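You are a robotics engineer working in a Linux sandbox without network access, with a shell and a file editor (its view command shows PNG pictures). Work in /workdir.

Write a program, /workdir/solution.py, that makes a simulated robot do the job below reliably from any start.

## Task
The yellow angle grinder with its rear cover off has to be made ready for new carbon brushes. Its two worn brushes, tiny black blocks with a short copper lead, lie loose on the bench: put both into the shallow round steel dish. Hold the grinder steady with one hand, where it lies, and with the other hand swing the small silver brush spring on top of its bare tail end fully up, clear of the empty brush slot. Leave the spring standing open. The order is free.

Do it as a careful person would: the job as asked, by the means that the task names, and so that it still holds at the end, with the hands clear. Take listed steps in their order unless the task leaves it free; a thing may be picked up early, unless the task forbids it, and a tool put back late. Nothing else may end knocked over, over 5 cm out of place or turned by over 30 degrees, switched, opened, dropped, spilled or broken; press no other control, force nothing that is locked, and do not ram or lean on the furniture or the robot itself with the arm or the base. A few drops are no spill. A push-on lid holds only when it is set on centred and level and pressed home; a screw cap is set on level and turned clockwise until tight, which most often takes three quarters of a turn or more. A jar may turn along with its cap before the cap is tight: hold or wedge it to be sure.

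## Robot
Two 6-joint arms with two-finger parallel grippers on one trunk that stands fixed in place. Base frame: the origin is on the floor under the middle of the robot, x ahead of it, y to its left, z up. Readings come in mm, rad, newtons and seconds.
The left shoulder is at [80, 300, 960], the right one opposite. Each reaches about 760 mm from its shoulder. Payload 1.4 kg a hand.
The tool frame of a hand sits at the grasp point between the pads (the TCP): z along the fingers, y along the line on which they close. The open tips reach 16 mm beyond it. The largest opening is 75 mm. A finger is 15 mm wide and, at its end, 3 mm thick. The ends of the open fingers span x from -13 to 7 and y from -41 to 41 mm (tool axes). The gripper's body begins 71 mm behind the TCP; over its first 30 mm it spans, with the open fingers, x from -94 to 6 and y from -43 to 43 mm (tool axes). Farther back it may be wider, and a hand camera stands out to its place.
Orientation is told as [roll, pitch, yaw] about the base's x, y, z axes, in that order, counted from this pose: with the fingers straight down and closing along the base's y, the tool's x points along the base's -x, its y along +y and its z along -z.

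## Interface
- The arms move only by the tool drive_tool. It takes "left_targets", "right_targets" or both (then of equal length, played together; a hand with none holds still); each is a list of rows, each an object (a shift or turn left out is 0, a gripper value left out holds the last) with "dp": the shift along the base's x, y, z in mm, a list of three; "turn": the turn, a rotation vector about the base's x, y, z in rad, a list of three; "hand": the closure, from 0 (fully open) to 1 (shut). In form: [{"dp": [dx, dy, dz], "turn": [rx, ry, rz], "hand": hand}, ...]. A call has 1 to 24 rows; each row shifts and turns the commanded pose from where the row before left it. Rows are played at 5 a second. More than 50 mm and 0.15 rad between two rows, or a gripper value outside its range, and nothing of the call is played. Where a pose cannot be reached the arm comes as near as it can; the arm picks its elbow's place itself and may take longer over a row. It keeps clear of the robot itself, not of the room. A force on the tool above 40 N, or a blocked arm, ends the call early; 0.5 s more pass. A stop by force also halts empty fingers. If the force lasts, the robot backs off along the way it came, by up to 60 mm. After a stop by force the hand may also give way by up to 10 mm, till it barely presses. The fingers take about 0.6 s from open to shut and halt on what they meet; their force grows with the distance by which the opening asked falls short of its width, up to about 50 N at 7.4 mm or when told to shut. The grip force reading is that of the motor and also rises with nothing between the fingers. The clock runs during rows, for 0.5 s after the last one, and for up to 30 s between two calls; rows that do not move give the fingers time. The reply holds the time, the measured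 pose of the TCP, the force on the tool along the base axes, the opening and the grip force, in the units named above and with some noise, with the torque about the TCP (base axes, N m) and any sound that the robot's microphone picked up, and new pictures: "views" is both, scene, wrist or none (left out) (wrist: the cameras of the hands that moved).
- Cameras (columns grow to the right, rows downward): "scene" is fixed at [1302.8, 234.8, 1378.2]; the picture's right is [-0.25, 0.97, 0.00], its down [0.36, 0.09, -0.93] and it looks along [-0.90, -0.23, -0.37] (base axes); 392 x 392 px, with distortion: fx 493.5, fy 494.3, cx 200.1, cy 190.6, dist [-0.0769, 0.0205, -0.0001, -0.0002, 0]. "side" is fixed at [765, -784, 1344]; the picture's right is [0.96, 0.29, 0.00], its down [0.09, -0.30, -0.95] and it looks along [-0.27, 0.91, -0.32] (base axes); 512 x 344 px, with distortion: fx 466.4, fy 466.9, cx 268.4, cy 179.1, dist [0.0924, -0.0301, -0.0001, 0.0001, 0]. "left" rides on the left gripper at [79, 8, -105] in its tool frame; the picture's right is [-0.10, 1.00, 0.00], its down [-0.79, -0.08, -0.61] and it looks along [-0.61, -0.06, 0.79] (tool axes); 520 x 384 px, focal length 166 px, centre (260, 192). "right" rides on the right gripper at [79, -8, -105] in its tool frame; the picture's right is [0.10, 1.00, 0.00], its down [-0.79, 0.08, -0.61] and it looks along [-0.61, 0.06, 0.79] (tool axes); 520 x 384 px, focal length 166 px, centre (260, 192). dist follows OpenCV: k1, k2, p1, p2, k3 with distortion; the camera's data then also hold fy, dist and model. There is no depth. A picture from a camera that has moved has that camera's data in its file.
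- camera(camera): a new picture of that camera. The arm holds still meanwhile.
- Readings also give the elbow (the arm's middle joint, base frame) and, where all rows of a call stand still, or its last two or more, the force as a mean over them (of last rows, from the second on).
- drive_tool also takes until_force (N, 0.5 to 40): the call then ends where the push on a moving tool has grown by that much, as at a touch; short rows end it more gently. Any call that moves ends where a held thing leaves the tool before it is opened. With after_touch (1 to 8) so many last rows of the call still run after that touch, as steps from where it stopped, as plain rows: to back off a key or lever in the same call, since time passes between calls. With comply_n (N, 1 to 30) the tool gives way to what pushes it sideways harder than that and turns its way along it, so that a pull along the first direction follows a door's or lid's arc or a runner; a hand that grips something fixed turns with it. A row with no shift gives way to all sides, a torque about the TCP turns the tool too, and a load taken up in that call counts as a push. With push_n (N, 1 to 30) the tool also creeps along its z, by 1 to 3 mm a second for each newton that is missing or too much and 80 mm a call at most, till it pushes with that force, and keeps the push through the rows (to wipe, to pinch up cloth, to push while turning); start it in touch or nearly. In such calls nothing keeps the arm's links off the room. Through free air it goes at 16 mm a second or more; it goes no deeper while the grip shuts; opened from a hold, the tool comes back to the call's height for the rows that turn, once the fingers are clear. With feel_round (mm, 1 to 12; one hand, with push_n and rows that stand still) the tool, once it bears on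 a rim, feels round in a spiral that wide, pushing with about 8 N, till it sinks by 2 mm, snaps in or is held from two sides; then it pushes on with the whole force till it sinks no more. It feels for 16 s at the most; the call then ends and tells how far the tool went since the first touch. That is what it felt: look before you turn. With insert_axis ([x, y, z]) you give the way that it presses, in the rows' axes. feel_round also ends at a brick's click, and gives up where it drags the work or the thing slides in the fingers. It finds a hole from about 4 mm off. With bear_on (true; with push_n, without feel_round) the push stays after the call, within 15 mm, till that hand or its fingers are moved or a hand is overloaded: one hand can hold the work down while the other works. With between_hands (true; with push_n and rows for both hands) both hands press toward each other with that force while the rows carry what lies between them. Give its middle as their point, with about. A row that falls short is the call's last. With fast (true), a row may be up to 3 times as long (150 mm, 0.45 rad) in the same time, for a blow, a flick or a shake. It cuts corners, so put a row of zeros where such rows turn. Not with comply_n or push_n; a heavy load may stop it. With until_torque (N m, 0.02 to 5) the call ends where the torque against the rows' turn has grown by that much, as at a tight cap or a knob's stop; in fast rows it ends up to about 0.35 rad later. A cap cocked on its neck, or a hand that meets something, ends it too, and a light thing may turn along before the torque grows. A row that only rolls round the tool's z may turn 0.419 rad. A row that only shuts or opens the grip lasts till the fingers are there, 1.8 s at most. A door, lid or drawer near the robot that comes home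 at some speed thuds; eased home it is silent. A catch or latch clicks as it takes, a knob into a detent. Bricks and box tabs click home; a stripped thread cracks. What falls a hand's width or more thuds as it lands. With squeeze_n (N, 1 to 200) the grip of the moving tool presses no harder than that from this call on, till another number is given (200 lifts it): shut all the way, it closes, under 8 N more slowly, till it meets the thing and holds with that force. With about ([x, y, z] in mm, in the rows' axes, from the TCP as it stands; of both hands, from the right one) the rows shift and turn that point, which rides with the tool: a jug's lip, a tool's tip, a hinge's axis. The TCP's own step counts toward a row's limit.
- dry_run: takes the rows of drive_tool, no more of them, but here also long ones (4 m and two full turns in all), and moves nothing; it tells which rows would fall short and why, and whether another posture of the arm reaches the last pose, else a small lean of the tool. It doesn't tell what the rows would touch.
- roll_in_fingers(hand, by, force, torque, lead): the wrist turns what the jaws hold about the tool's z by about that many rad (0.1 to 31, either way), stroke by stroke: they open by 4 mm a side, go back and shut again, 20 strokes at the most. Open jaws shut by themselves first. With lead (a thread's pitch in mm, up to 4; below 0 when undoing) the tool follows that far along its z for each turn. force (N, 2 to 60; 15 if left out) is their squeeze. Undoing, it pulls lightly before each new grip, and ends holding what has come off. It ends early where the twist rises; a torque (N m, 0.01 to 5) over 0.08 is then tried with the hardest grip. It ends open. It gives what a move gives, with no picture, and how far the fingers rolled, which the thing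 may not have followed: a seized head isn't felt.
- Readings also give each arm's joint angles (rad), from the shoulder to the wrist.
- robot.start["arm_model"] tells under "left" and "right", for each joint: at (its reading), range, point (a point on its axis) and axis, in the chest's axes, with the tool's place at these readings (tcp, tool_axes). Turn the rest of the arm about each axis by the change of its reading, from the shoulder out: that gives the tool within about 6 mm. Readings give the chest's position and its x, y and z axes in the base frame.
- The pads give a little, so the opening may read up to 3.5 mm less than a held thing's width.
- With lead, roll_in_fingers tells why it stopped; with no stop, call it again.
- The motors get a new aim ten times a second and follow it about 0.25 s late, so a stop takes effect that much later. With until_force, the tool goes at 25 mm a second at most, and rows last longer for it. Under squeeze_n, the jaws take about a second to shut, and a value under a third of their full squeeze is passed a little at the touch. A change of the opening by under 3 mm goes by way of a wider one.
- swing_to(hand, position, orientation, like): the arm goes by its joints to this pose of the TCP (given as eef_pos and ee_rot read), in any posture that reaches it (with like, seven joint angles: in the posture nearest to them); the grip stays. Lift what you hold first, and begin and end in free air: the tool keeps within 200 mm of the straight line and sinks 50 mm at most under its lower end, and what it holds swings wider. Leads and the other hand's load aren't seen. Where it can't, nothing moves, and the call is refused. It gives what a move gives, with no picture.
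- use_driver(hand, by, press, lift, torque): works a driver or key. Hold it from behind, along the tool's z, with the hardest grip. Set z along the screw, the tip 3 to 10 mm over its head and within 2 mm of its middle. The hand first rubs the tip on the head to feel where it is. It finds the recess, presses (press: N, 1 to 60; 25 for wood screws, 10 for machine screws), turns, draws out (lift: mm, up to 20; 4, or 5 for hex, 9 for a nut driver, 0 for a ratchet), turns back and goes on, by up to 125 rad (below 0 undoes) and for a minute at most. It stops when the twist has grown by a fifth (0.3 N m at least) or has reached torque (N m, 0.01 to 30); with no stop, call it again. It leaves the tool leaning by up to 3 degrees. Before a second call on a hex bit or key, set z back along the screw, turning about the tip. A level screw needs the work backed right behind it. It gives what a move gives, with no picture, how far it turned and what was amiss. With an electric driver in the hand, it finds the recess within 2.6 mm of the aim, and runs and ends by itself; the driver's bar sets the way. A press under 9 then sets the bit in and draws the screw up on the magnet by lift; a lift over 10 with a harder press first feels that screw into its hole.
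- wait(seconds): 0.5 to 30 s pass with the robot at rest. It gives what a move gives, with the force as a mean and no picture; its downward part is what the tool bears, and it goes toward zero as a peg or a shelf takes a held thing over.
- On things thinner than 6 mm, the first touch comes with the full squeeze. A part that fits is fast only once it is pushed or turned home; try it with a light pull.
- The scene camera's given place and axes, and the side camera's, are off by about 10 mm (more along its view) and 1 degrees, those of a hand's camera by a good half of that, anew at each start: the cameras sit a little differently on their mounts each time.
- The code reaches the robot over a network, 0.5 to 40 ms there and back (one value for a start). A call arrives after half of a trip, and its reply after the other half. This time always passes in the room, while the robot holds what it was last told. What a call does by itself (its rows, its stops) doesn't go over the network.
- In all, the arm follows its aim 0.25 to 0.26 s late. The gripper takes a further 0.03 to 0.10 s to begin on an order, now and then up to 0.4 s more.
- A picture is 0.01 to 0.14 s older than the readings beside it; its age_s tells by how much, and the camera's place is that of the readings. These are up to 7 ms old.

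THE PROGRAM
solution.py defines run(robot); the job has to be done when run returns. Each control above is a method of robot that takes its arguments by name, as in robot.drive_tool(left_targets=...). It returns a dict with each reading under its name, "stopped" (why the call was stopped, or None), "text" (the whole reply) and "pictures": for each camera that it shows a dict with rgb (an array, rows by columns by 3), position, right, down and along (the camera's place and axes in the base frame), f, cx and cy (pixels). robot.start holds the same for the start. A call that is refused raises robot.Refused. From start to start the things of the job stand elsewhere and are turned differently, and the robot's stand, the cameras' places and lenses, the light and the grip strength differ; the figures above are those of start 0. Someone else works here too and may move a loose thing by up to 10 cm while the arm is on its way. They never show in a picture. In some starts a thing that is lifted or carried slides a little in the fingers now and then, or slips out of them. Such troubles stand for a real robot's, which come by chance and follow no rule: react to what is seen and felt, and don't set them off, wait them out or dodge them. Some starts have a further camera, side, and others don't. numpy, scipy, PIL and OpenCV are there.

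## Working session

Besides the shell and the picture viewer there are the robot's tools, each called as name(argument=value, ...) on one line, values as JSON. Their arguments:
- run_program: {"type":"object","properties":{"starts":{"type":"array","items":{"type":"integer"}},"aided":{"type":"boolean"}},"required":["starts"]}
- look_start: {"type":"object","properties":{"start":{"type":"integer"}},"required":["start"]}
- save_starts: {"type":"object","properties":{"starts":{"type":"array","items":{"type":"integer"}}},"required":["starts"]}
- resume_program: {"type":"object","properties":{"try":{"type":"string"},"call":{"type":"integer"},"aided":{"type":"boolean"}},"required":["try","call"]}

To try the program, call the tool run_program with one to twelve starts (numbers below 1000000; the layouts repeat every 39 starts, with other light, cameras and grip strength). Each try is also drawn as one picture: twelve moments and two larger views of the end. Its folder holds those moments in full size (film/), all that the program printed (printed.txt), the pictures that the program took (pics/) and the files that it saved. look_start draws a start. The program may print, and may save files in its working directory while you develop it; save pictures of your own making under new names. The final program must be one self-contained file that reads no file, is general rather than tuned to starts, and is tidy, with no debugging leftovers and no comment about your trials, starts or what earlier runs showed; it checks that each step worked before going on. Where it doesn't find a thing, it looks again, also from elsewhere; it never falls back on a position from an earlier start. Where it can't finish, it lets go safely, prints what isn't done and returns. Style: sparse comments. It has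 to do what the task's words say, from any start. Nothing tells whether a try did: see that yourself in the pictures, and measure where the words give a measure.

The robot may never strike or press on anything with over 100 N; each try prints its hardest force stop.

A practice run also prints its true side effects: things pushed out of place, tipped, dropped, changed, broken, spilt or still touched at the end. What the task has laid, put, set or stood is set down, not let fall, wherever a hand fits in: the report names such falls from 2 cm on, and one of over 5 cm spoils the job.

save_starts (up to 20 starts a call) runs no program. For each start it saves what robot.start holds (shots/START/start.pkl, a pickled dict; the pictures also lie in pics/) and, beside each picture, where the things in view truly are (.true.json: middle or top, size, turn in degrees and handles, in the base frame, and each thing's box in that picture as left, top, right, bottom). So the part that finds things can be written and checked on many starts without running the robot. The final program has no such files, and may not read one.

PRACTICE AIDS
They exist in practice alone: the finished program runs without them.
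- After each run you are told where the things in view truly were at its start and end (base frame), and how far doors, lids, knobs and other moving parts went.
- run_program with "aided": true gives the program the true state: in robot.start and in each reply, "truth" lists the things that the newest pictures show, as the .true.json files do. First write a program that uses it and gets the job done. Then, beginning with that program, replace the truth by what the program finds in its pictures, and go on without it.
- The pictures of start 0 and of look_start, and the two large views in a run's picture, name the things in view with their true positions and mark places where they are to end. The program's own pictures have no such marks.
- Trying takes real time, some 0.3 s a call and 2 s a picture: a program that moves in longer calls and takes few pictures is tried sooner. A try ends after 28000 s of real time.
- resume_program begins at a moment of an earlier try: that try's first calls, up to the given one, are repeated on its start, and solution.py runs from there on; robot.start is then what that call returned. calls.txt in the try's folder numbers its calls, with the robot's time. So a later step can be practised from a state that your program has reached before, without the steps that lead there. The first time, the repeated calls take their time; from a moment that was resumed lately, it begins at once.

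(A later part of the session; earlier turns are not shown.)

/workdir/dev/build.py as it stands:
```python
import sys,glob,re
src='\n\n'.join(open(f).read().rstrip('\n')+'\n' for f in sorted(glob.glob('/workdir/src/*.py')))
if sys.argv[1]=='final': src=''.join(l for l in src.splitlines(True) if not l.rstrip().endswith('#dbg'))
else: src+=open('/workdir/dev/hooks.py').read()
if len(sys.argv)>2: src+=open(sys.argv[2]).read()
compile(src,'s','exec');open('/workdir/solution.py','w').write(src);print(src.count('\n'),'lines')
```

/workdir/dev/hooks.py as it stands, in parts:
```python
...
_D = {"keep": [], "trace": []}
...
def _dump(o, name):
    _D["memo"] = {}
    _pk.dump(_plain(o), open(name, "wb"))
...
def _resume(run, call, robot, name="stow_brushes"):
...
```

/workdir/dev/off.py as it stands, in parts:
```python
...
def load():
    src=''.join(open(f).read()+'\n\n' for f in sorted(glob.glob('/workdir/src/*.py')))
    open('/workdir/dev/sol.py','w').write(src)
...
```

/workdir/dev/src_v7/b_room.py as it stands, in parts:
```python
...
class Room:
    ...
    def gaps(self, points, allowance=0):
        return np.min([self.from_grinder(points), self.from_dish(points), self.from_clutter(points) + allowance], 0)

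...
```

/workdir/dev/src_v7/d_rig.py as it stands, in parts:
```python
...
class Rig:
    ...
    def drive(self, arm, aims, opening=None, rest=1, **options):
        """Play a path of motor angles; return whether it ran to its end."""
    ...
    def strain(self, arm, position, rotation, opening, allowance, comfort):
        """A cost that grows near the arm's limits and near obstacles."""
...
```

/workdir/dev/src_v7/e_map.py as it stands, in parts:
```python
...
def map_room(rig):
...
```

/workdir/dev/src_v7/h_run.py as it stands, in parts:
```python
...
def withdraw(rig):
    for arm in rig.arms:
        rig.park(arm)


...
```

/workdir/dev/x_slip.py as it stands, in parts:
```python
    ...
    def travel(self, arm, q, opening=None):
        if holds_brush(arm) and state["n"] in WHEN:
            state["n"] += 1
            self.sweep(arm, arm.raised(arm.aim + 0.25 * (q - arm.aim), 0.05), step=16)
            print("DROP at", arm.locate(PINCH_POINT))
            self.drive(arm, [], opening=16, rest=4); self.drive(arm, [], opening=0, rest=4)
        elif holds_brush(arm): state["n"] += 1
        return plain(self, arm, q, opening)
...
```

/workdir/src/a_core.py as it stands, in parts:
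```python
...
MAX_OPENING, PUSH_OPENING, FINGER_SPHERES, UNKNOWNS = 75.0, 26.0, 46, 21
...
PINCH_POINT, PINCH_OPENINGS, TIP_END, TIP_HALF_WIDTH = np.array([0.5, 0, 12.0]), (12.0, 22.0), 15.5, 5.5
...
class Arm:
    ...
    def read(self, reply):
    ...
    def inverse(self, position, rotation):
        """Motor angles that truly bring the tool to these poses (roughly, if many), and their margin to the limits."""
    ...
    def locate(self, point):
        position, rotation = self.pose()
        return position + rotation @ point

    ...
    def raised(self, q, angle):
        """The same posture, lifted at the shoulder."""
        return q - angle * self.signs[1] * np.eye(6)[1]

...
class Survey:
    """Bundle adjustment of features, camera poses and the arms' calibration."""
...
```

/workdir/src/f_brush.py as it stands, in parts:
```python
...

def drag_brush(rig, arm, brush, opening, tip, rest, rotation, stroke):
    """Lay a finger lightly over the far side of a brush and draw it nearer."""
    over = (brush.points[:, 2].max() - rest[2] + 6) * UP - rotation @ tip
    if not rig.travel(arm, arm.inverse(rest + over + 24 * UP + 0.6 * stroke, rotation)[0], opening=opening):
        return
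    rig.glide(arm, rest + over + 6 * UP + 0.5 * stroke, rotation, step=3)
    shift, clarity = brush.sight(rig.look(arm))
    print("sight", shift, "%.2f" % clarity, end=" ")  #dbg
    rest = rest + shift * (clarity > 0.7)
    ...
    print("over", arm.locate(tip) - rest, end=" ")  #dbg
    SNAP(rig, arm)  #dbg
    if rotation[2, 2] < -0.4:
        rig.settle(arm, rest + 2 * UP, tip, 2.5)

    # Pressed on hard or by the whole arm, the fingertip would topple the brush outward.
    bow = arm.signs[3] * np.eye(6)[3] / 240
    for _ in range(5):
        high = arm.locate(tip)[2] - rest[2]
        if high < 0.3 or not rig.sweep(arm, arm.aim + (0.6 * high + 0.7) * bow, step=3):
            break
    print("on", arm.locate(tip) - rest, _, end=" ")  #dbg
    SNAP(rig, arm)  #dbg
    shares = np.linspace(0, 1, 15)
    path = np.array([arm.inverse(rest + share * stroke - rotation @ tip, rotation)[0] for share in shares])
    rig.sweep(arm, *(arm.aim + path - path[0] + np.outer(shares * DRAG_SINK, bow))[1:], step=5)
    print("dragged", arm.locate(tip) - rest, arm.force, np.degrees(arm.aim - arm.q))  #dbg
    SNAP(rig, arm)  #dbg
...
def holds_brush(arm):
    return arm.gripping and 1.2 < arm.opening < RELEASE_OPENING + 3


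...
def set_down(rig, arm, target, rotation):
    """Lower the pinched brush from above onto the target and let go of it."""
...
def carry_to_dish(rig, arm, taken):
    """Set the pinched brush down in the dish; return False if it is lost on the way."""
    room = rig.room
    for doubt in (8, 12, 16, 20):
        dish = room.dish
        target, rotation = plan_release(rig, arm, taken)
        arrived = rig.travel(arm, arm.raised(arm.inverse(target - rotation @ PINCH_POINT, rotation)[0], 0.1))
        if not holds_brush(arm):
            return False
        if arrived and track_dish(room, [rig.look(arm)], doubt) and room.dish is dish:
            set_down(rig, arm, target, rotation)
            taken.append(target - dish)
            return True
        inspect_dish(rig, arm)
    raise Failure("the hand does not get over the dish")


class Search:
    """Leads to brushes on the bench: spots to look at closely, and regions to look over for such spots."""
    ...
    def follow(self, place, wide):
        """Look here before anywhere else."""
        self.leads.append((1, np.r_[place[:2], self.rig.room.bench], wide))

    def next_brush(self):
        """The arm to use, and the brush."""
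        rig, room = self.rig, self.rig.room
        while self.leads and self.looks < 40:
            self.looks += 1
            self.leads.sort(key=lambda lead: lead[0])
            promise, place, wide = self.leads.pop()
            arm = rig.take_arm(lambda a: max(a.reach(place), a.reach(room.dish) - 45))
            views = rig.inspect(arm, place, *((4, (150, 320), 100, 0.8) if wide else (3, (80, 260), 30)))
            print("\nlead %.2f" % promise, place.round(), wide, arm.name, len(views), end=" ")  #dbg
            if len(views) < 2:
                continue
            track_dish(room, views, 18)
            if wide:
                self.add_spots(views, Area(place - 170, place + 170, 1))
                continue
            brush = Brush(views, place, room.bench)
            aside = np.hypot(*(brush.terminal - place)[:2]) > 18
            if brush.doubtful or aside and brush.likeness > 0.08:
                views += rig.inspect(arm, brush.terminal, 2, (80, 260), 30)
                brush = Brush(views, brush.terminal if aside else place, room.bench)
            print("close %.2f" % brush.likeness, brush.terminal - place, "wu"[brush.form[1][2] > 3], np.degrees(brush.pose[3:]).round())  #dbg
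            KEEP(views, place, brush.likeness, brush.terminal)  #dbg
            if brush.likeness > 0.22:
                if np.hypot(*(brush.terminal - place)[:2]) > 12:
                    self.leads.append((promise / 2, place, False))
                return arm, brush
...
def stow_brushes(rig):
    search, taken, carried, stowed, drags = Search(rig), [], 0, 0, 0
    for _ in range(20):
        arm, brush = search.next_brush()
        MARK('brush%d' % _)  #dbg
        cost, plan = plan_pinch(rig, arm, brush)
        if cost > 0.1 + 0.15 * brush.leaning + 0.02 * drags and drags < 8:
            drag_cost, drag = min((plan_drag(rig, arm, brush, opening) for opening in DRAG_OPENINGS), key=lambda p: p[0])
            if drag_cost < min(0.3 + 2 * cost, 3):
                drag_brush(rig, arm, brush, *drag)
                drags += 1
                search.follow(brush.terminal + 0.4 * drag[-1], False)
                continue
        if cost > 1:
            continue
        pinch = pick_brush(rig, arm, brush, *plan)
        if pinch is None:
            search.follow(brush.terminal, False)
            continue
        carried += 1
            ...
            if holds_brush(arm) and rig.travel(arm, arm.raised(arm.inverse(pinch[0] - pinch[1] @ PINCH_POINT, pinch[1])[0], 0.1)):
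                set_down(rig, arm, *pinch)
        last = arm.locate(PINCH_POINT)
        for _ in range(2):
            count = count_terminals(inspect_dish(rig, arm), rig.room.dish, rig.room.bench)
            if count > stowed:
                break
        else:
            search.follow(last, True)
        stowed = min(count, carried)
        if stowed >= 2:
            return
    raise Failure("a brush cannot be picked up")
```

```bash
cd /workdir; cut -c1-230 runs/085_start443/dbg.txt | grep -v "^$" | sed -n 8,75p
```

```text
dish [ 4.  4. -2.] 0.47 down [-0.3  0.4 -1.4] 5.9
dish [2. 2. 2.] 0.86 0.49 [ -7. -25. -17.] 0.03 [-36. -55. -24.] 
lead 0.34 [785. -50. 933.] False right 3 dish [ 2. -4.  2.] 0.33 [0.53 bulk 0.01 copper 0.22 block 1.00] gold 0.42 close 0.53 [ 6.   2.9 -2.6] w [13.  0.  0.]
<brush1 call 136>
pinch cost 0.53 lean 1.19 tilt -0.93 open 12 bend 0.44 gap 4.4 [ 2.6 -1.4  0.1] others 0
drag cost 1.47 open 30 reach 767 [0.25, 1.3, -1.57, 12.78] bend 0.50 gap 13.2 height 13.5
drag cost 1.08 open 65 reach 767 [0.24, 1.4, -1.64, 15.07] bend 0.64 gap 13.0 height 13.9
sight [-0.2 -0.1 -0.3] 1.45 over [-0.3  0.  12.6] on [-2.4 -0.1 -0.7] 2 dragged [-45.  -19.9  -2.1] [6.7 3.2 1.1] [-0.3 -0.   1.2  2.9 -0.1 -0.4]
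lead 1.00 [773. -59. 919.] False right 3 dish [ 2.  2. -4.] 0.36 [0.57 bulk 0.02 copper 0.21 block 1.00] gold 0.40 [0.60 bulk 0.00 copper 0.24 block 1.00] gold 0.41 close 0.60 [17.8 10.9 11. ] w [13.  0.  0.]
<brush2 call 168>
pinch cost 0.54 lean 1.18 tilt -0.93 open 13 bend 0.43 gap 4.2 [ 2.4 -1.4 -0. ] others 0
drag cost 1.43 open 30 reach 766 [0.25, 1.29, -1.57, 13.84] bend 0.43 gap 13.1 height 13.2
drag cost 1.06 open 65 reach 766 [0.24, 1.4, -1.63, 15.35] bend 0.63 gap 13.5 height 13.7
sight [ 0.2 -0.1 -0. ] 1.42 over [-0.2 -0.9 12. ] on [-2.7 -0.8 -0.5] 2 dragged [-48.7 -21.4  -2.8] [6.4 2.9 0.7] [-0.5  0.2  0.6  3.1 -0.5 -0.1]
lead 1.00 [772. -60. 919.] False right 3 dish  0.28 [0.53 bulk 0.01 copper 0.16 block 0.99] gold 0.44 [0.52 bulk 0.01 copper 0.31 block 0.99] gold 0.44 close 0.52 [18.5 12.  10.3] w [13.  0.  0.]
<brush3 call 202>
pinch cost 0.55 lean 1.25 tilt -0.88 open 13 bend 0.43 gap 3.8 [ 2.8 -1.5  0.2] others 0
drag cost 1.46 open 30 reach 767 [0.25, 1.29, -1.57, 12.93] bend 0.46 gap 12.6 height 13.2
drag cost 1.09 open 65 reach 767 [0.24, 1.4, -1.62, 15.0] bend 0.63 gap 13.2 height 13.5
sight [-0.2  0.  -0.1] 1.48 over [-0.9  0.9  7.2] on [-2.6  1.1 -0.7] 2 dragged [-46.5 -20.5  -3.1] [2.9 1.1 2.8] [-0.4 -0.1  1.2  2.8 -0.6 -0.3]
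lead 1.00 [773. -59. 919.] False right 3 dish [ 2. -4.  0.] 0.41 [0.56 bulk 0.03 copper 0.24 block 1.00] gold 0.43 [0.51 bulk 0.00 copper 0.25 block 1.00] gold 0.43 close 0.51 [18.7 10.5  9.8] w [13.  0.  0.]
<brush4 call 237>
pinch cost 0.57 lean 1.20 tilt -0.93 open 12 bend 0.43 gap 3.3 [ 3.  -1.1  0.4] others 0
drag cost 1.47 open 30 reach 767 [0.25, 1.28, -1.57, 12.84] bend 0.43 gap 12.8 height 12.9
drag cost 1.10 open 65 reach 767 [0.23, 1.4, -1.61, 15.33] bend 0.62 gap 13.3 height 13.3
sight [-0.1 -0.  -0.1] 1.47 over [ 0.8 -0.9 11.4] on [-2.2 -1.5 -0.8] 3 dragged [-47.1 -22.   -4.7] [-1.1  0.1  2. ] [-0.3 -0.   1.   3.  -0.  -0.3]
lead 1.00 [773. -60. 919.] False right 3 dish [ 4.  0. -4.] 0.33 [0.43 bulk 0.00 copper 0.19 block 0.98] gold 0.38 [0.45 bulk 0.00 copper 0.17 block 0.97] gold 0.35 close 0.45 [19.3 10.2  1.2] w [13. 60.  0.]
<brush5 call 267>
pinch cost 1.22 lean 1.18 tilt -0.82 open 12 bend 0.42 gap 7.9 [ 8.2 -2.3 14.4] others 0
drag cost 2.10 open 30 reach 763 [0.26, 1.23, -1.57, 10.38] bend 0.42 gap 11.7 height 5.9
drag cost 1.01 open 65 reach 763 [0.22, 1.37, -1.57, 14.98] bend 0.61 gap 14.2 height 6.9
sight [ 0.1 -0.2 -0.3] 1.44 over [ 1.1  0.7 10.6] on [-0.9  0.6  0.2] 4 dragged [-48.2 -18.8  -3.2] [7.7 3.5 1.2] [-0.6  0.1  0.7  3.5 -0.6 -0.6]
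lead 1.00 [774. -61. 919.] False right 3 dish  0.23 [0.53 bulk 0.01 copper 0.24 block 1.00] gold 0.43 close 0.53 [10.3  9.4 10.2] w [13.  0.  0.]
<brush6 call 294>
pinch cost 0.47 lean 1.13 tilt -0.90 open 12 bend 0.42 gap 8.4 [ 2.3 -1.8 -0.3] others 1
drag cost 0.88 open 30 reach 759 [0.23, 1.27, -1.57, 14.35] bend 0.60 gap 14.2 height 12.8
drag cost 0.81 open 65 reach 759 [0.25, 1.34, -1.65, 16.17] bend 0.64 gap 17.3 height 13.0
sight [-0.5  0.  -0.2] 1.47 over [-0.2  3.6 10.3] on [-2.2  2.3 -0.3] 2 dragged [-47.1 -18.5  -4.1] [7.5 3.3 1. ] [-0.6 -0.   0.7  3.2 -0.5 -0.3]
lead 1.00 [766. -64. 919.] False right 3 dish [ 0. -2.  0.] 0.45 [0.49 bulk 0.00 copper 0.13 block 0.98] gold 0.38 [0.49 bulk 0.00 copper 0.22 block 0.97] gold 0.41 close 0.49 [19.7 10.9  1. ] w [13. 60.  0.]
<brush7 call 329>
pinch cost 1.14 lean 1.14 tilt -0.79 open 12 bend 0.44 gap 10.7 [ 7.2 -2.5 14.2] others 0
drag cost 1.26 open 30 reach 756 [0.26, 1.2, -1.57, 12.94] bend 0.42 gap 14.0 height 5.1
drag cost 0.75 open 65 reach 756 [0.24, 1.32, -1.63, 16.4] bend 0.64 gap 15.6 height 5.8
sight [ 0.  -0.  -0.1] 1.56 over [ 0.3  0.5 11.6] on [-3.2 -0.6  0.1] 2 dragged [-46.9 -19.3  -0.5] [7.2 3.9 1.1] [-0.6  0.2  0.6  3.6 -0.5 -0.6]
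lead 1.00 [768. -65. 919.] False right 3 dish [ 2. -2.  0.] 0.35 [0.45 bulk 0.00 copper 0.17 block 0.99] gold 0.39 [0.46 bulk 0.00 copper 0.24 block 0.98] gold 0.39 close 0.46 [17.8 11.8  0.8] w [14. 60.  0.]
<brush8 call 362>
pinch cost 1.15 lean 1.14 tilt -0.78 open 12 bend 0.42 gap 9.1 [ 7.4 -3.  14.3] others 0
drag cost 1.23 open 30 reach 756 [0.25, 1.2, -1.57, 13.23] bend 0.42 gap 13.9 height 5.0
drag cost 0.74 open 65 reach 756 [0.24, 1.32, -1.62, 16.46] bend 0.64 gap 16.1 height 5.7
sight [ 0.7 -0.6 -0.3] 1.46 over [ 1.5 -0.  13.4] on [-2.6 -0.6  0.6] 4 dragged [-48.2 -22.7  -2.3] [11.5  4.3 -0.2] [-0.4  0.5  0.4  3.  -0.2  0.1]
lead 1.00 [767. -64. 919.] False right 3 dish [ 4. -2. -4.] 0.32 [0.53 bulk 0.00 copper 0.19 block 0.99] gold 0.44 close 0.53 [-5.8  2.4 -0. ] w [15. 60.  0.]
<brush9 call 389>
pinch cost 0.90 lean 1.04 tilt -0.63 open 12 bend 0.42 gap 7.0 [ 4.1 -3.9 14.2] others 0
sight [ 0.1 -0.2 -0.3] 1.27 [ 0.1 -0.   0.2] 1.15 [-1.2  0.3  0.5] [-0.6 -0.2  0.4] shut 4.1 lifted 4.1
release cost 2.19 lean 1.15 tilt -0.58 bend 0.65 gap 4.8 [-13.  -23.   42.3]
dish [-2. -2.  0.] 0.49 down [0.2 0.2 1.3] 4.1
dish [ 2.  0. -2.] 0.82 0.43 [ -7. -26. -20.] 0.42 [-17. -24. -26.] <stow_brushes call 428>
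watch [-1.2 -1.  -3.3  0. ] 0.85 6 0.38
body [ 0.2  3.5 -0.8 -0. ] 0.60
above 0.28 [-0.6  0.3  0.   0. ] hold [-2.6  1.  -2.7] [-3.6 -0.9  0.8] 57.4 18.0
<held call 472>
push 0.20 0.75 1.0 46.0 sight [-0.4  0.   0.   0. ] 0.87 level 2.7 end -2.4,-10.0,4.4 after 15
watch [-0.2  0.5  0.1  0. ] 0.88 16 0.60
push 0.20 0.75 1.0 46.0 sight [-0.7  0.5  0.   0. ] 0.86 level 1.5 end 8.0,-7.3,4.6 after 27
watch [ 1.3 -0.7 -0.6  0. ] 0.93 78 0.34
watch [ 0.5  1.6 -1.4  0. ] 0.94 80 0.41
<open_spring call 590>
<withdraw call 593>
```

```bash
cd /workdir; cut -c1-200 runs/085_start482/dbg.txt | grep -v "^$" | grep -v "^drag cost" | sed -n 8,50p; sed -n 1,75p src/a_core.py
```

```text
dish [-2.  2.  0.] 0.48 down [-1.   0.2  2. ] 5.9
dish [-2.  2.  2.] 0.95 0.35 [-30.  42. -26.] 0.02 [ 29.  25. -17.] 
lead 0.20 [750. 368. 925.] False left 3 dish  0.13 [0.66 bulk 0.69 copper 0.06 block 1.00] gold 0.39 close 0.00 [-3.7 -1.9  0.9] u [250.   0. -90.]
lead 0.19 [790. -51. 929.] False right 3 dish [ 2.  0. -2.] 0.34 [0.40 bulk 0.00 copper 0.14 block 0.99] gold 0.32 close 0.40 [ 1.1  2.9 -0.7] w [14.  0.  0.]
<brush1 call 154>
pinch cost 0.54 lean 1.26 tilt -0.87 open 13 bend 0.43 gap 4.3 [ 3.3 -1.8  0.6] others 0
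sight [-0.2  0.1  0. ] 1.25 over [0.  0.2 6.9] on [-0.3  0.3 -0.1] 3 dragged [-46.5 -21.4  -3.7] [7.  2.6 1.4] [-0.3 -0.   1.4  2.5 -0.3 -0.2]
lead 1.00 [773. -60. 918.] False right 3 dish [ 2. -4.  0.] 0.34 [0.51 bulk 0.00 copper 0.20 block 0.98] gold 0.43 close 0.51 [-4.   0.3  1. ] w [15. 60.  0.]
<brush2 call 181>
pinch cost 0.89 lean 1.07 tilt -0.67 open 12 bend 0.41 gap 8.8 [ 5.2 -4.2 14.1] others 0
sight [-0.8  0.2 -0.2] 1.35 over [ 2.  -5.2 10.6] on [-2.5 -6.4  1.7] 4 dragged [-47.8 -26.6   1.6] [7.  2.9 1.9] [-0.3  0.5  1.   3.8 -0.1  0.5]
lead 1.00 [751. -72. 918.] False right 3 dish  0.30 [0.04 bulk 0.02 copper 0.02 block 0.43] gold 0.01 close 0.00 [-17.8   8.1   7.5] w [-1.  0.  0.]
lead 0.26 [751. -72. 918.] True right 4 dish [ 0. -2.  0.] 0.52 
lead 0.37 [719. -80. 923.] False right 3 dish  0.28 [0.44 bulk 0.03 copper 0.25 block 0.99] gold 0.44 close 0.44 [ 2.2  0.1 -3.5] w [ 5. 60.  0.]
<brush3 call 233>
pinch cost 0.47 lean 0.94 tilt -0.44 open 15 bend 0.40 gap 10.7 [ 6.  -7.8 10.4] others 1
sight [ 0.  -0.1 -0.1] 1.46 over [ 0.3 -3.  12.2] on [0.4 0.3 0.2] 0 dragged [-41.3 -22.   -0. ] [6.2 2.9 1. ] [-0.3  0.   1.2  3.1 -0.1  0.5]
lead 1.00 [704. -93. 918.] False right 3 dish  0.20 [0.15 bulk 0.01 copper 0.26 block 0.00] gold 0.45 close 0.00 [-25.4 -10.    1.5] w [-2. 45.  0.]
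lead 0.26 [704. -93. 918.] True right 4 dish [-2. -2.  2.] 0.57 
lead 0.18 [ 720. -100.  918.] True right 4 dish [0. 0. 0.] 0.55 
lead 0.18 [550.  70. 918.] True left 4 dish [0. 0. 0.] 0.69 
lead 0.18 [720. 240. 918.] True left 4 dish [ 2.  2. -4.] 0.44 
lead 0.20 [729. 382. 931.] False left 3 dish  0.11 [0.62 bulk 0.48 copper 0.07 block 1.00] gold 0.48 close 0.00 [ 17.6 -14.9  -5.5] u [309.   0.  90.]
lead 0.17 [533.  31. 920.] False left 3 dish  0.27 [0.18 bulk 0.00 copper 0.02 block 0.80] gold -0.06 close 0.00 [  5.  -24.3   0.3] w [246.   0. -90.]
lead 0.17 [ 550. -100.  918.] True left 4 dish  0.14 
lead 0.17 [ 675. -100.  920.] False right 3 dish  0.19 [0.35 bulk 0.04 copper 0.19 block 0.99] gold 0.44 close 0.35 [ 2.6 -1.2 -1.4] w [59.  0. 90.]
<brush4 call 379>
pinch cost 0.08 lean 0.77 tilt -0.00 open 22 bend 0.73 gap 15.9 [-5.5 -2.2 10.1] others 3
sight [ 0.3 -0.5  0.4] 0.98 [ 0.3 -1.4 -0.6] 0.71 [0.9 1.  0.3] [-0.9  0.5 -0.1] shut 5.2 lifted 5.2
release cost 2.39 lean 1.10 tilt -0.86 bend 0.52 gap 3.9 [-25.6  19.5  40.7]
dish [ 0.  2. -2.] 0.74 down [ 0.4  1.2 -2.1] 5.2
dish [ 0.  2. -2.] 0.95 0.35 [-32.  40. -26.] 0.31 [ -3.  38. -26.] <stow_brushes call 418>
watch [ 3.7  0.8 -6.1  0. ] 0.92 3 0.50
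body [-1.2  3.6 -0.5  0. ] 0.61
above 0.28 [-0.9 -2.4  0.   0. ] hold [-5.2  1.9 -2.2] [-3.5  1.8  2.4] 57.0 15.6
<held call 466>
push 0.25 0.75 1.0 49.0 sight [ 0.1 -2.1  0.   0. ] 0.88 level 2.8 end 7.3,-8.9,2.1 after 23
watch [-0.6  2.   0.7  0. ] 0.96 81 0.46
watch [ 2.4  3.4 -1.4  0. ] 0.96 85 0.44
<open_spring call 533>
<withdraw call 535>
"""Put the worn brushes into the dish, then hold the grinder and open its brush spring.

All lengths are in mm and all angles in rad.  The arms' readings are off by
several degrees, so each arm is calibrated against its own camera as it goes.
"""
import functools

import cv2
import numpy as np
from scipy import ndimage, signal, sparse
from scipy.optimize import least_squares, minimize
from scipy.sparse.csgraph import connected_components
from scipy.spatial import cKDTree
from scipy.spatial.transform import Rotation

UP = np.array([0.0, 0.0, 1.0])
FINGERS_DOWN = np.diag([-1.0, 1.0, -1.0])
MAX_OPENING, PUSH_OPENING, FINGER_SPHERES, UNKNOWNS = 75.0, 26.0, 46, 21
# Along a finger: z, half its thickness, and the x of its slanted edge.
FINGER_SECTIONS = [(13, 2, -7), (7, 2.5, -10), (0, 3.2, -13), (-8, 4, -20), (-17, 5, -30), (-27, 6.3, -42),
                   (-38, 7.7, -55), (-50, 9.2, -70), (-62, 11, -86)]
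FINGERTIP_OUTLINE = np.array([[-5.5, 0, 14.3], [5.5, 0.3, 15.3], [5.5, 2.5, 15.3], [7.5, 6, -4.7]])

PINCH_POINT, PINCH_OPENINGS, TIP_END, TIP_HALF_WIDTH = np.array([0.5, 0, 12.0]), (12.0, 22.0), 15.5, 5.5
DRAG_OPENINGS, DRAG_STROKE, DRAG_SINK = (30.0, 65.0), 54.0, 16.0
# The lean at which the back of the lower finger lies level.
FINGER_LEVEL = 1.45
# The cost of a plan that cannot be carried out.
BARRED = 100.0

WORKSPACE = (260, -560), (900, 520)
# First looks of the right hand, mirrored for the left: bearing, reach and height; swing, lean and roll.
LOOKS = [(0.3, 350, 1120, -0.7, 1.3, -1.0), (0.1, 470, 1100, 0.6, 0.6, -1.2), (0.1, 510, 1110, 0.3, 0.6, -1.5),
         (0.0, 660, 1120, 0.5, 1.3, -1.1), (0.5, 540, 1110, -0.2, 0.8, -1.5), (0.45, 500, 1100, 0.0, 0.7, 0.0),
         (0.4, 510, 1120, -0.6, 0.7, 1.3), (0.7, 510, 1120, -0.3, 1.2, 1.5), (0.0, 380, 1110, 0.6, 0.7, 1.5)]
DISH_RADIUS, DISH_HEIGHT, DISH_FLOOR = 74.0, 41.0, 14.0
TRAVEL_GAP, RELEASE_HEIGHT, RELEASE_OPENING = 32.0, DISH_FLOOR + 16, 13.0
# Weights of the log colours, and the limits of their sum.
MATERIALS = {"brass": ([0.9, 0.7, -0.9], (-0.3, 1)), "gold": ([0, 1, -1], (-0.1, 0.6)),
             "carbon": ([-1.2, -0.4, 0.6], (-0.1, 0.8)), "copper": ([1, -1.25, 0.25], (0, 1))}
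# The brushes, from the middle of the terminal: the block's middle, its half size, and the course of the lead.
BRUSH_FORMS = [([-7.6, 0, -10.7], [4, 2.5, 2], [[-6.5, 0, -8.7], [-6.3, 0, -2.3], [-4.8, 0, -0.3], [-2.5, 0, 0]]),
               ([-8.8, 0, -8.1], [5.3, 2.5, 4], [[-3.5, 0, -7.1], [-1.8, 0, -6.7], [-0.2, 0, -5.1], [0.2, 0, -2.5]])]
TERMINAL_HALF_SIZE, TERMINAL_WIDTH = np.array([1.9, 2.4, 1.9]), 5.4

# The grinder's frame: the origin is the top of the spring's post, y runs toward the gear head.
GRINDER_TILT, POST_HEIGHT = np.radians(8.6), 53.0
GRINDER_AXIS = np.array([-5.0, 0.0, -25.5])
BODY_SECTIONS = np.array([[-60, 17, 28], [-40, 18, 30], [-20, 20, 32], [15, 33, 33], [32, 33, 33],
                          [50, 33, 33], [68, 33, 33], [82, 33, 33], [114, 35, 42]], float)
BODY_END, HEAD_GRIP = 123.0, (-5, 182, -15)
SPRING_SHUT, SPRING_SWING, SPRING_LENGTH, SPRING_LEVEL = np.radians(-118.5), np.radians(80), 10.1, -0.5
SPRING_OPEN, PUSH_END, FINGERTIP_THICKNESS = np.radians(74), 7.3, 2.8
# Patches on top of the tail: x from and to, y from and to, z, and how much red they show.
HOLDER_PATCHES = [(-9, 0, -5.8, -5.7, -2.8, 1), (-9, 0, -15.8, -15.7, -2.8, 1), (-9, -8.9, -14.4, -6, -2.8, 1),
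                  (-0.5, -0.4, -14.4, -6, -2.8, 1), (-7.15, -2, -13.8, -7, -2.8, 0), (-8.4, -1, -17.8, -17.7, -2.8, 0),
                  (-11, -10.9, -14.4, -6, -2.8, 0), (1.5, 1.6, -14.4, -6, -2.8, 0), (-0.3, 0, 0, 0.1, 0, 1)]
TAIL_PATCHES = HOLDER_PATCHES + [(-18.5, -16, -26, 1, -4.3, 1), (6, 8.5, -22, 1, -4.3, 1), (-20, 10, -27.5, -26, -7, 1),
                                 (-13, 3, -22, -19, -6.8, 0), (-8, -4, -3, 0, -6, 0)]


class Failure(Exception):
    """A step could not be carried out."""


# ---------------------------------------------------------------- geometry

def turn(vector):
    return Rotation.from_rotvec(vector).as_matrix()


def turn_vector(matrix):
    return Rotation.from_matrix(matrix).as_rotvec()
```

```bash
cd /workdir; cp -r src dev/src_v8; python - <<'EOF'
p='src/f_brush.py'; s=open(p).read()
def rep(a,b):
    global s
    assert s.count(a)==1,a
    s=s.replace(a,b)
rep("if brush.doubtful or aside and brush.likeness > 0.08:","if brush.doubtful or aside and (promise == 1 or brush.likeness > 0.08):")
rep("self.looks < 40","self.looks < 55")
rep('''    search, taken, carried, stowed, drags = Search(rig), [], 0, 0, 0
    for _ in range(20):''','''    search, taken, dragged, carried, stowed = Search(rig), [], [], 0, 0
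    for _ in range(26):''')
rep('''        if cost > 0.1 + 0.15 * brush.leaning + 0.02 * drags and drags < 8:''','''        if cost > 0.1 + 0.15 * brush.leaning + 0.02 * len(dragged) and len(dragged) < 14:''')
rep('''                drag_brush(rig, arm, brush, *drag)
                drags += 1
''','''                misses = sum(np.linalg.norm(brush.terminal - place) < 4 for place in dragged)
                drag_brush(rig, arm, brush, min(misses, 3), *drag)
                dragged.append(brush.terminal)
''')
rep('''def drag_brush(rig, arm, brush, opening, tip, rest, rotation, stroke):''','''def drag_brush(rig, arm, brush, deeper, opening, tip, rest, rotation, stroke):''')
rep('''        high = arm.locate(tip)[2] - rest[2]
''','''        high = arm.locate(tip)[2] - rest[2] + deeper
''')
rep('''    """Set the pinched brush down in the dish; return False if it is lost on the way."""''','''    """Set the pinched brush down in the dish, unless it is lost on the way."""''')
rep('''        if not holds_brush(arm):
            return False
''','''        if not holds_brush(arm):
            return
''')
rep('''            taken.append(target - dish)
            return True
''','''            taken.append(target - dish)
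            return
''')
rep('''            search.follow(last, True)
''','''            for share in (0.8, 0.2):
                search.follow(pinch[0] + share * (last - pinch[0]), True)
''')
open(p,'w').write(s)
EOF
sed -n '/^def stow_brushes/,$p' src/f_brush.py; cat src/b_room.py; sed -n '/^class Arm/,/^class View/p' src/a_core.py | head -60
```

```text
def stow_brushes(rig):
    search, taken, dragged, carried, stowed = Search(rig), [], [], 0, 0
    for _ in range(26):
        arm, brush = search.next_brush()
        MARK('brush%d' % _)  #dbg
        cost, plan = plan_pinch(rig, arm, brush)
        if cost > 0.1 + 0.15 * brush.leaning + 0.02 * len(dragged) and len(dragged) < 14:
            drag_cost, drag = min((plan_drag(rig, arm, brush, opening) for opening in DRAG_OPENINGS), key=lambda p: p[0])
            if drag_cost < min(0.3 + 2 * cost, 3):
                misses = sum(np.linalg.norm(brush.terminal - place) < 4 for place in dragged)
                drag_brush(rig, arm, brush, min(misses, 3), *drag)
                dragged.append(brush.terminal)
                search.follow(brush.terminal + 0.4 * drag[-1], False)
                continue
        if cost > 1:
            continue
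        pinch = pick_brush(rig, arm, brush, *plan)
        if pinch is None:
            search.follow(brush.terminal, False)
            continue
        carried += 1
        try:
            carry_to_dish(rig, arm, taken)
        finally:
            if holds_brush(arm) and rig.travel(arm, arm.raised(arm.inverse(pinch[0] - pinch[1] @ PINCH_POINT, pinch[1])[0], 0.1)):
                set_down(rig, arm, *pinch)
        last = arm.locate(PINCH_POINT)
        for _ in range(2):
            count = count_terminals(inspect_dish(rig, arm), rig.room.dish, rig.room.bench)
            if count > stowed:
                break
        else:
            for share in (0.8, 0.2):
                search.follow(pinch[0] + share * (last - pinch[0]), True)
        stowed = min(count, carried)
        if stowed >= 2:
            return
    raise Failure("a brush cannot be picked up")
# ---------------------------------------------------------------- the bench

def sweep_planes(views, area, heights):
    """For each cell the height at which the pictures agree best, and how well they agree there."""
    scores = []
    for height in heights:
        total, squares, count, count_squares = np.zeros((4,) + area.shape, np.float32)
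        for view in views:
            image, seen = view.on_plane(view.light, area, height)
            steepness = np.clip(1.5 - area.distance(view.position) / max(view.position[2] - height, 1) / 2, 0, 1)
            weight = cv2.erode(seen.astype(np.uint8), np.ones((7, 7))) * steepness.astype(np.float32)
            detail = area.blur(image, 1.6) - area.blur(image, 6)
            detail *= weight / np.sqrt(area.blur(detail ** 2, 6) + 1e-5)
            total += detail
            squares += detail ** 2
            count += weight
            count_squares += weight ** 2
        scores.append(area.blur(total ** 2 - squares, 5) / (area.blur(count ** 2 - count_squares, 5) + 1.5))
    scores = np.array(scores)
    best = scores.argmax(0).clip(1, len(heights) - 2)
    below, peak, above = (np.take_along_axis(scores, best[None] + k, 0)[0] for k in (-1, 0, 1))
    between = (above - below) / np.maximum(4 * peak - 2 * above - 2 * below, 1e-6)
    agreement = np.where(scores.max(0) > peak, 0, peak - scores.min(0).clip(0))
    return heights[best] + between.clip(-1, 1) * (heights[1] - heights[0]), agreement


def fit_bench(views, area, heights):
    """The height of the bench in the middle of the area, and its slope."""
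    relief, score = sweep_planes(views, area, heights)
    sure = score > 0.25
    if sure.mean() < 0.03:
        raise Failure("the bench is not to be seen")
    relief, design = relief[sure], np.c_[np.ones(sure.sum()), area.xy[sure] - area.xy.mean((0, 1))]
    votes = [(np.abs(relief - height) < 5).sum() for height in heights]
    plane = np.array([heights[np.argmax(votes)], 0, 0])
    for scale in (6, 5, 4, 3, 2, 2, 1.5, 1.5, 1, 1, 1):
        weight = 1 / (1 + ((design @ plane - relief) / scale) ** 2)
        plane = np.linalg.lstsq(design * weight[:, None], relief * weight, rcond=None)[0]
    return plane[0], plane[1:]


def hand_spheres(arm, opening):
    """Spheres that cover the hand (tool frame: x, y, z, radius), those of the fingers first."""
    finger = np.array([[x, radius, z, radius] for z, radius, edge in FINGER_SECTIONS
                       for x in np.linspace(edge + radius, 7 - radius, 2 + (z < -10))])
    fingers = ((finger + [0, opening / 2, 0, 0])[:, None] * [[1, 1, 1, 1], [1, -1, 1, 1]]).reshape(-1, 4)
    camera = arm.lens()[0]
    rest = [[-44, 0, -125, 40], [*arm.wrist_in_tool, 42], [*(camera + [3, 0, -4]), 17],
            [*(camera - [25, 0, 10]), 11], [*(camera - [50, 0, 15]), 11]]
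    return np.vstack([fingers, grid([-74, -44, -14], [-24, 0, 24], [-90], [22]), rest])


class Room:
    """What stands on the bench, and how far the hands are from it."""

    STEP, LEVELS = 4.0, 44

    def __init__(self, views, bench, dish, grinder):
        self.bench, self.dish, self.grinder = bench, dish, grinder
        self.area = Area(*WORKSPACE, self.STEP)
        fine = Area(*WORKSPACE, self.STEP / 2)
        relief, score = sweep_planes(views, fine, bench + np.arange(-8, 104, 4.0))
        self.bare = fine.blur((score > 0.25) & (np.abs(relief - bench) < 5), 20)[::2, ::2]
        relief = np.where(score > 0.25, relief - bench, 0)
        patches = ndimage.label((relief > 5) & (ndimage.morphological_gradient(relief, 3) < 5))[0]
        solid = ndimage.binary_dilation((patches > 0) & (np.bincount(patches.ravel())[patches] > 35))
        relief = ndimage.maximum_filter(np.where(solid, relief, 0), 2)[::2, ::2][:self.area.shape[0], :self.area.shape[1]]
        yellow = blend(views, lambda v: v.yellow, self.area, bench + 45) > 0.65
        relief = np.maximum(relief, 70 * ndimage.binary_opening(yellow, iterations=3))
        tops = np.dstack([self.area.xy, bench + relief])
        modelled = (self.area.distance(dish) < DISH_RADIUS + 14) | (self.from_grinder(tops) < 22)
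        self.relief = np.where(modelled, 0, relief)
        free = self.relief[..., None] < 4 + self.STEP * np.arange(self.LEVELS)
        self.distance = ndimage.distance_transform_edt(free, self.STEP).astype(np.float32)

    def from_grinder(self, points):
        local = (points - self.grinder[:3]) @ grinder_axes(self.grinder[3]) - GRINDER_AXIS
        x, y, z = np.moveaxis(local, -1, 0)
        distances = [np.maximum(np.hypot(x, z) - radius, np.maximum(a - y, y - b))
                     for a, b, radius in ((-80, 0, 25), (0, 100, 33), (100, 205, 41))]
        return np.min(distances + [np.maximum(np.hypot(x, y - 175) - 64, z + 18)], 0)

    def from_dish(self, points):
        radius, height = np.linalg.norm(points[..., :2] - self.dish[:2], axis=-1), points[..., 2] - self.bench
        wall = np.interp(height, [DISH_FLOOR, DISH_HEIGHT], [DISH_RADIUS - 13, DISH_RADIUS])
        return np.hypot(np.abs(radius - wall), np.maximum(height - DISH_HEIGHT, 0)) - 2

    def from_clutter(self, points):
        cells = (points - [*self.area.corner, self.bench + 4]) / self.STEP
        return ndimage.map_coordinates(self.distance, np.moveaxis(cells, -1, 0), order=1, mode="nearest")

    def on_bench(self, point):
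        return ndimage.map_coordinates(self.bare, np.c_[(point[:2] - self.area.corner) / self.STEP], order=0)[0] > 0.15

    def gaps(self, points, allowance=0):
        return np.min([self.from_grinder(points), self.from_dish(points), self.from_clutter(points) + allowance], 0)

    def in_sight(self, target, eyes):
        """Whether nothing stands between the target and each of the eyes."""
        return self.gaps(target + unit(eyes - target)[:, None] * np.c_[np.arange(24, 110, 6)]).min(1) > 3
class Arm:
    """Kinematics of one arm, and what has been learnt about its errors."""

    BACKLASH = np.radians([0.13, 0, 0, 0, 0, 0])

    def __init__(self, start, name):
        self.name = name
        model = start["arm_model"][name]
        chest, axes = np.array(start["chest position"]), np.array(start["chest axes"])
        self.joints = [i for i, a in enumerate(model["axis"]) if np.any(a)]
        self.zero = np.array(model["at"])[self.joints]
        self.limits = np.array(model["range"])[self.joints]
        self.points = np.array(model["point"])[self.joints] @ axes + chest
        self.axes = unit(np.array(model["axis"])[self.joints] @ axes)
        self.tcp = np.array(model["tcp"]) @ axes + chest
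        self.tool = turn(turn_vector((np.array(model["tool_axes"]) @ axes).T))
        p, a = self.points, self.axes
        wrist = p[5] + a[5] * ((p[4] - p[5]) @ a[5])
        self.wrist_in_tool = (wrist - self.tcp) @ self.tool
        self.lengths = [np.linalg.norm(v) for v in (p[2] - p[1], p[3] - p[2], wrist - p[3])]
        self.shape_zero = self._shape(self.tcp, self.tool)[0]
        self.signs = np.sign([wrap(self._shape(*self.forward(self.zero + 0.05 * e)[:2])[0]
                                   - self.shape_zero) @ e for e in np.eye(6)])

        self.q, self.play = self.zero, np.zeros(6)
        self.read(start)
        self.play = np.zeros(6)
        picture = start["pictures"][name]
        position, rotation = self.forward(self.q)[:2]
        camera = turn(turn_vector(np.array([picture[k] for k in ("right", "down", "along")]).T))
        self.focal, self.centre = picture["f"], np.array([picture["cx"], picture["cy"]]) - 0.5
        self.picture_shape = picture["rgb"].shape[:2]
        self.lens_nominal = (picture["position"] - position) @ rotation, rotation.T @ camera
        # Joint offsets, sag under gravity, shift and turn of the camera on its mount, shift of the hand.
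        self.calibration = np.zeros(UNKNOWNS)
        self.aim = self.home = self.q.copy()
        self.way, self.gripping = np.zeros(6), False

    def read(self, reply):
        self.position = np.array(reply[self.name + "_eef_pos"])
        self.rotation = Rotation.from_euler("xyz", reply[self.name + "_ee_rot"]).as_matrix() @ FINGERS_DOWN
        self.opening = reply[self.name + "_gripper_width"]
        self.force = np.array(reply[self.name + "_force"])
        q = np.array(reply[self.name + "_joint angles"])[self.joints]
        position, rotation, points, axes = self.forward(q)
        jacobian = np.vstack([np.cross(axes, position - points).T / 0.1, axes.T / 1e-3, np.eye(6) / 1e-3])
        error = np.r_[(self.position - position) / 0.1, turn_vector(self.rotation @ rotation.T) / 1e-3, np.zeros(6)]
        q = q + np.linalg.lstsq(jacobian, error, rcond=None)[0]
        self.q, self.play = q, np.clip(self.play - (q - self.q), -self.BACKLASH, self.BACKLASH)

    def forward(self, q):
        """Tool position and axes, and each joint's point and axis."""
        rotation, shift, points, axes = np.eye(3), np.zeros(3), [], []
        for point, axis, step in zip(self.points, self.axes, turn(self.axes * (q - self.zero)[:, None])):
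            points.append(rotation @ point + shift)
            axes.append(rotation @ axis)
            shift = shift + rotation @ (point - step @ point)
            rotation = rotation @ step
        return rotation @ self.tcp + shift, rotation @ self.tool, np.array(points), np.array(axes)
```

```bash
cd /workdir; sed -i 's/^        if cost > 1:$/        if cost > 2:/' src/f_brush.py; cat > dev/x_scatter.py <<'EOF'

class _Done(Exception): pass
def _run(robot):
    global carry_to_dish
    import json
    RUN, call, seed, cycles = json.load(open("/workdir/dev/scatter.json"))
    rig = _resume(RUN, call, robot, "map_room"); rng = np.random.default_rng(seed); real = carry_to_dish
    def truth(name):
        for r in robot.log[::-1]:
            t = r.get("truth") or []
            for x in (t.get("things", []) if isinstance(t, dict) else t):
                if x["name"] == name: return x
    def scatter(rig, arm, taken):
        room = rig.room; here = arm.locate(PINCH_POINT)
        u = truth("used carbon brush")
        if not _D.get("first") and u and np.hypot(*(np.array(u["centre"]) - _D["pinch"][0])[:2]) < 22:
            _D["first"] = True; return real(rig, arm, taken)
        target0, R0 = _D["pinch"]
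        for _ in range(300):
            p = np.r_[room.grinder[:2] + [-3, 67] + rng.uniform([55, -350], [215, -165]), target0[2] + 5]
            if room.gaps(np.r_[p[:2], room.bench + 7][None])[0] < 3 or np.hypot(*(p - room.dish)[:2]) < 90: continue
            R = Rotation.from_euler("Z", rng.uniform(-np.pi, np.pi, (400, 1))).as_matrix() @ R0
            R = Rotation.from_rotvec(rng.normal(0, 0.2, (400, 3))).as_matrix() @ R
            c = rig.strain(arm, p - R @ PINCH_POINT, R, 22, 8, 10)
            if c.min() < 1.5: break
        R = R[np.nonzero(c < 1.5)[0][0]]
        rig.travel(arm, arm.raised(arm.inverse(p - R @ PINCH_POINT, R)[0], 0.1)); set_down(rig, arm, p, R)
        raise _Done
    global pick_brush
    plain = pick_brush
    def pick(*a):
        _D["pinch"] = plain(*a); _D["n"] += 1; return _D["pinch"]
    pick_brush, carry_to_dish = pick, scatter
    import sys
    for k in range(cycles + 1):
        _D["n"] = 0; t = truth("worn carbon brush"); n0 = len(robot.log); p0 = len(sys.stdout.getvalue())
        try: stow_brushes(rig); res = "?"
        except _Done: res = "ok"
        except Failure as e: res = "FAIL %s" % e
        txt = sys.stdout.getvalue()[p0:]
        print("\nCYCLE", k, "call", n0, t and (t["centre"], t["yaw"], t["tilt"]), res, "pinches", _D["n"], "drags", txt.count("dragged"), "leads", txt.count("\nlead"), "stops", txt.count("[call"),
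              "cost", " ".join(__import__("re").findall(r"pinch cost (\S+)", txt)))
        if res != "ok" or k == cycles: break
        withdraw(rig)
        for arm in rig.arms: rig.drive(arm, [], opening=MAX_OPENING, rest=4); arm.calibration = np.zeros(UNKNOWNS)
        rig.survey, rig.room = Survey(rig.arms), None
        for r in robot.log: r.pop("pictures", None)
        _D["keep"].clear()
        map_room(rig)
def _finish(rec):
    _dump([_D["rig"], _D["keep"], _D["trace"]], "end.pkl")
    print("".join(l for l in open("dbg.txt") if l.startswith("CYCLE")))
EOF
echo '["086_start369",60,1,6]' > dev/scatter.json; python dev/build.py dev dev/x_scatter.py
```

```text
1818 lines
```

resume_program(try="086_start369", call=60, aided=true)

```text
start 369: the program ran to its end; ended at 1656 s after 1000 calls; force stops 0; side effects: grinder plug was pushed out of place; picture: runs/088_start369/film.png
truly, at the start (base frame, mm): worn carbon brush middle [606.0, -124.0, 927.0], turned -56.0 degrees; steel parts dish middle [678.0, 31.0, 941.0], turned 101.0 degrees; used carbon brush middle [650.0, -126.0, 927.0], turned -90.0 degrees; angle grinder middle [531.0, 132.0, 959.0], turned 0.0 degrees; guard clamp lever middle [509.0, 271.0, 955.0], turned to -0.0 degrees (shut 0.0, open 70.0); solder spool middle [509.0, 392.0, 938.0], turned -90.0 degrees; rear cover middle [530.0, -291.0, 950.0], turned 1.0 degrees; worn grinding disc middle [530.0, 248.0, 938.0], turned -90.0 degrees; disc guard middle [540.0, 219.0, 940.0], turned to -0.0 degrees (shut -40.0, open 40.0); spindle lock button middle [520.0, 207.0, 1002.0], slid to -0.0 (shut 0.0, open 4.0); cover screw middle [519.0, -458.0, 923.0], turned -140.0 degrees; cross-head screwdriver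 middle [519.0, -113.0, 928.0], turned -66.0 degrees; tape lock slider middle [599.0, 384.0, 937.0], slid to 0.0 (shut 0.0, open 6.0); tape hook middle [603.0, 398.0, 937.0], slid to -0.0 (shut 0.0, open 48.0); grinder switch middle [565.0, 121.0, 963.0], slid to -0.0 (shut 0.0, open 12.0); grinder cord middle [629.0, -381.0, 929.0]
truly, at the end (base frame, mm): worn carbon brush middle [626.0, -173.0, 923.0], turned 170.0 degrees; steel parts dish middle [678.0, 31.0, 941.0], turned 101.0 degrees; used carbon brush middle [666.0, 73.0, 937.0], turned 15.0 degrees; angle grinder middle [531.0, 132.0, 959.0], turned 0.0 degrees; insulating tape middle [750.0, -370.0, 929.0], turned -90.0 degrees; combination pliers middle [768.0, -293.0, 929.0], turned 178.0 degrees; combination pliers handle middle [753.0, -266.0, 929.0], turned to 0.0 degrees (shut 0.0, open 32.0); spindle lock button middle [520.0, 207.0, 1002.0], slid to -0.0 (shut 0.0, open 4.0); guard clamp lever middle [509.0, 271.0, 955.0], turned to -0.0 degrees (shut 0.0, open 70.0); grinder cord middle [618.0, -382.0, 928.0]; worn grinding disc middle [530.0, 248.0, 938.0], turned -90.0 degrees; solder spool middle [509.0, 392.0, 938.0], turned -90.0 degrees; disc guard middle [540.0, 219.0, 940.0], turned to -0.0 degrees (shut -40.0, open 40.0); wire brush middle [950.0, -300.0, 940.0], turned -88.0 degrees; steel rod middle [653.0, -507.0, 923.0], turned -96.0 degrees; tape lock slider middle [599.0, 384.0, 937.0], slid to 0.0 (shut 0.0, open 6.0)
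truly, parts that move: guard clamp lever turns from 0 (shut) to 70 (open) degrees: -0 at the start, -0 to -0 on the way, -0 at the end; disc guard turns from -40 (shut) to 40 (open) degrees: -0 at the start, -0 to -0 on the way, -0 at the end; spindle lock button slides from 0 (shut) to 4 (open) mm: -0 at the start, -0 to -0 on the way, -0 at the end; tape lock slider slides from 0 (shut) to 6 (open) mm: 0 at the start, 0 to 0 on the way, 0 at the end; tape hook slides from 0 (shut) to 48 (open) mm: -0 at the start, -0 to -0 on the way, -0 at the end; grinder switch slides from 0 (shut) to 12 (open) mm: -0 at the start, -0 to -0 on the way, -0 at the end; combination pliers handle turns from 0 (shut) to 32 (open) degrees: 0 at the start, 0 to 0 on the way, 0 at the end; upper brush spring turns from 0 (shut) to 80 (open) degrees: 0 at the start, 0 to 0 on the way, 0 at the end
drags 4 leads 31 pinches 10 shut 6.3 4.3 5.3 3.4 0.0 3.9 releases 5 hold  pushes  watch 
CYCLE 0 call 1 ([606.0, -124.0, 927.0], -56.0, 0) ok pinches 2 drags 0 leads 3 stops 0 cost 0.01 0.00
CYCLE 1 call 180 ([613.0, -38.0, 925.0], -15.0, 58) ok pinches 1 drags 0 leads 1 stops 0 cost 0.08
CYCLE 2 call 279 ([729.0, -139.0, 923.0], 82.0, 93) ok pinches 1 drags 2 leads 8 stops 0 cost 0.53 0.25 0.06
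CYCLE 3 call 541 ([674.0, -215.0, 923.0], 158.0, 93) ok pinches 2 drags 2 leads 4 stops 0 cost 0.18 0.17 0.75 0.36
CYCLE 4 call 769 ([626.0, -173.0, 923.0], 170.0, 93) FAIL no further brush is to be seen pinches 0 drags 0 leads 15 stops 0 cost
```

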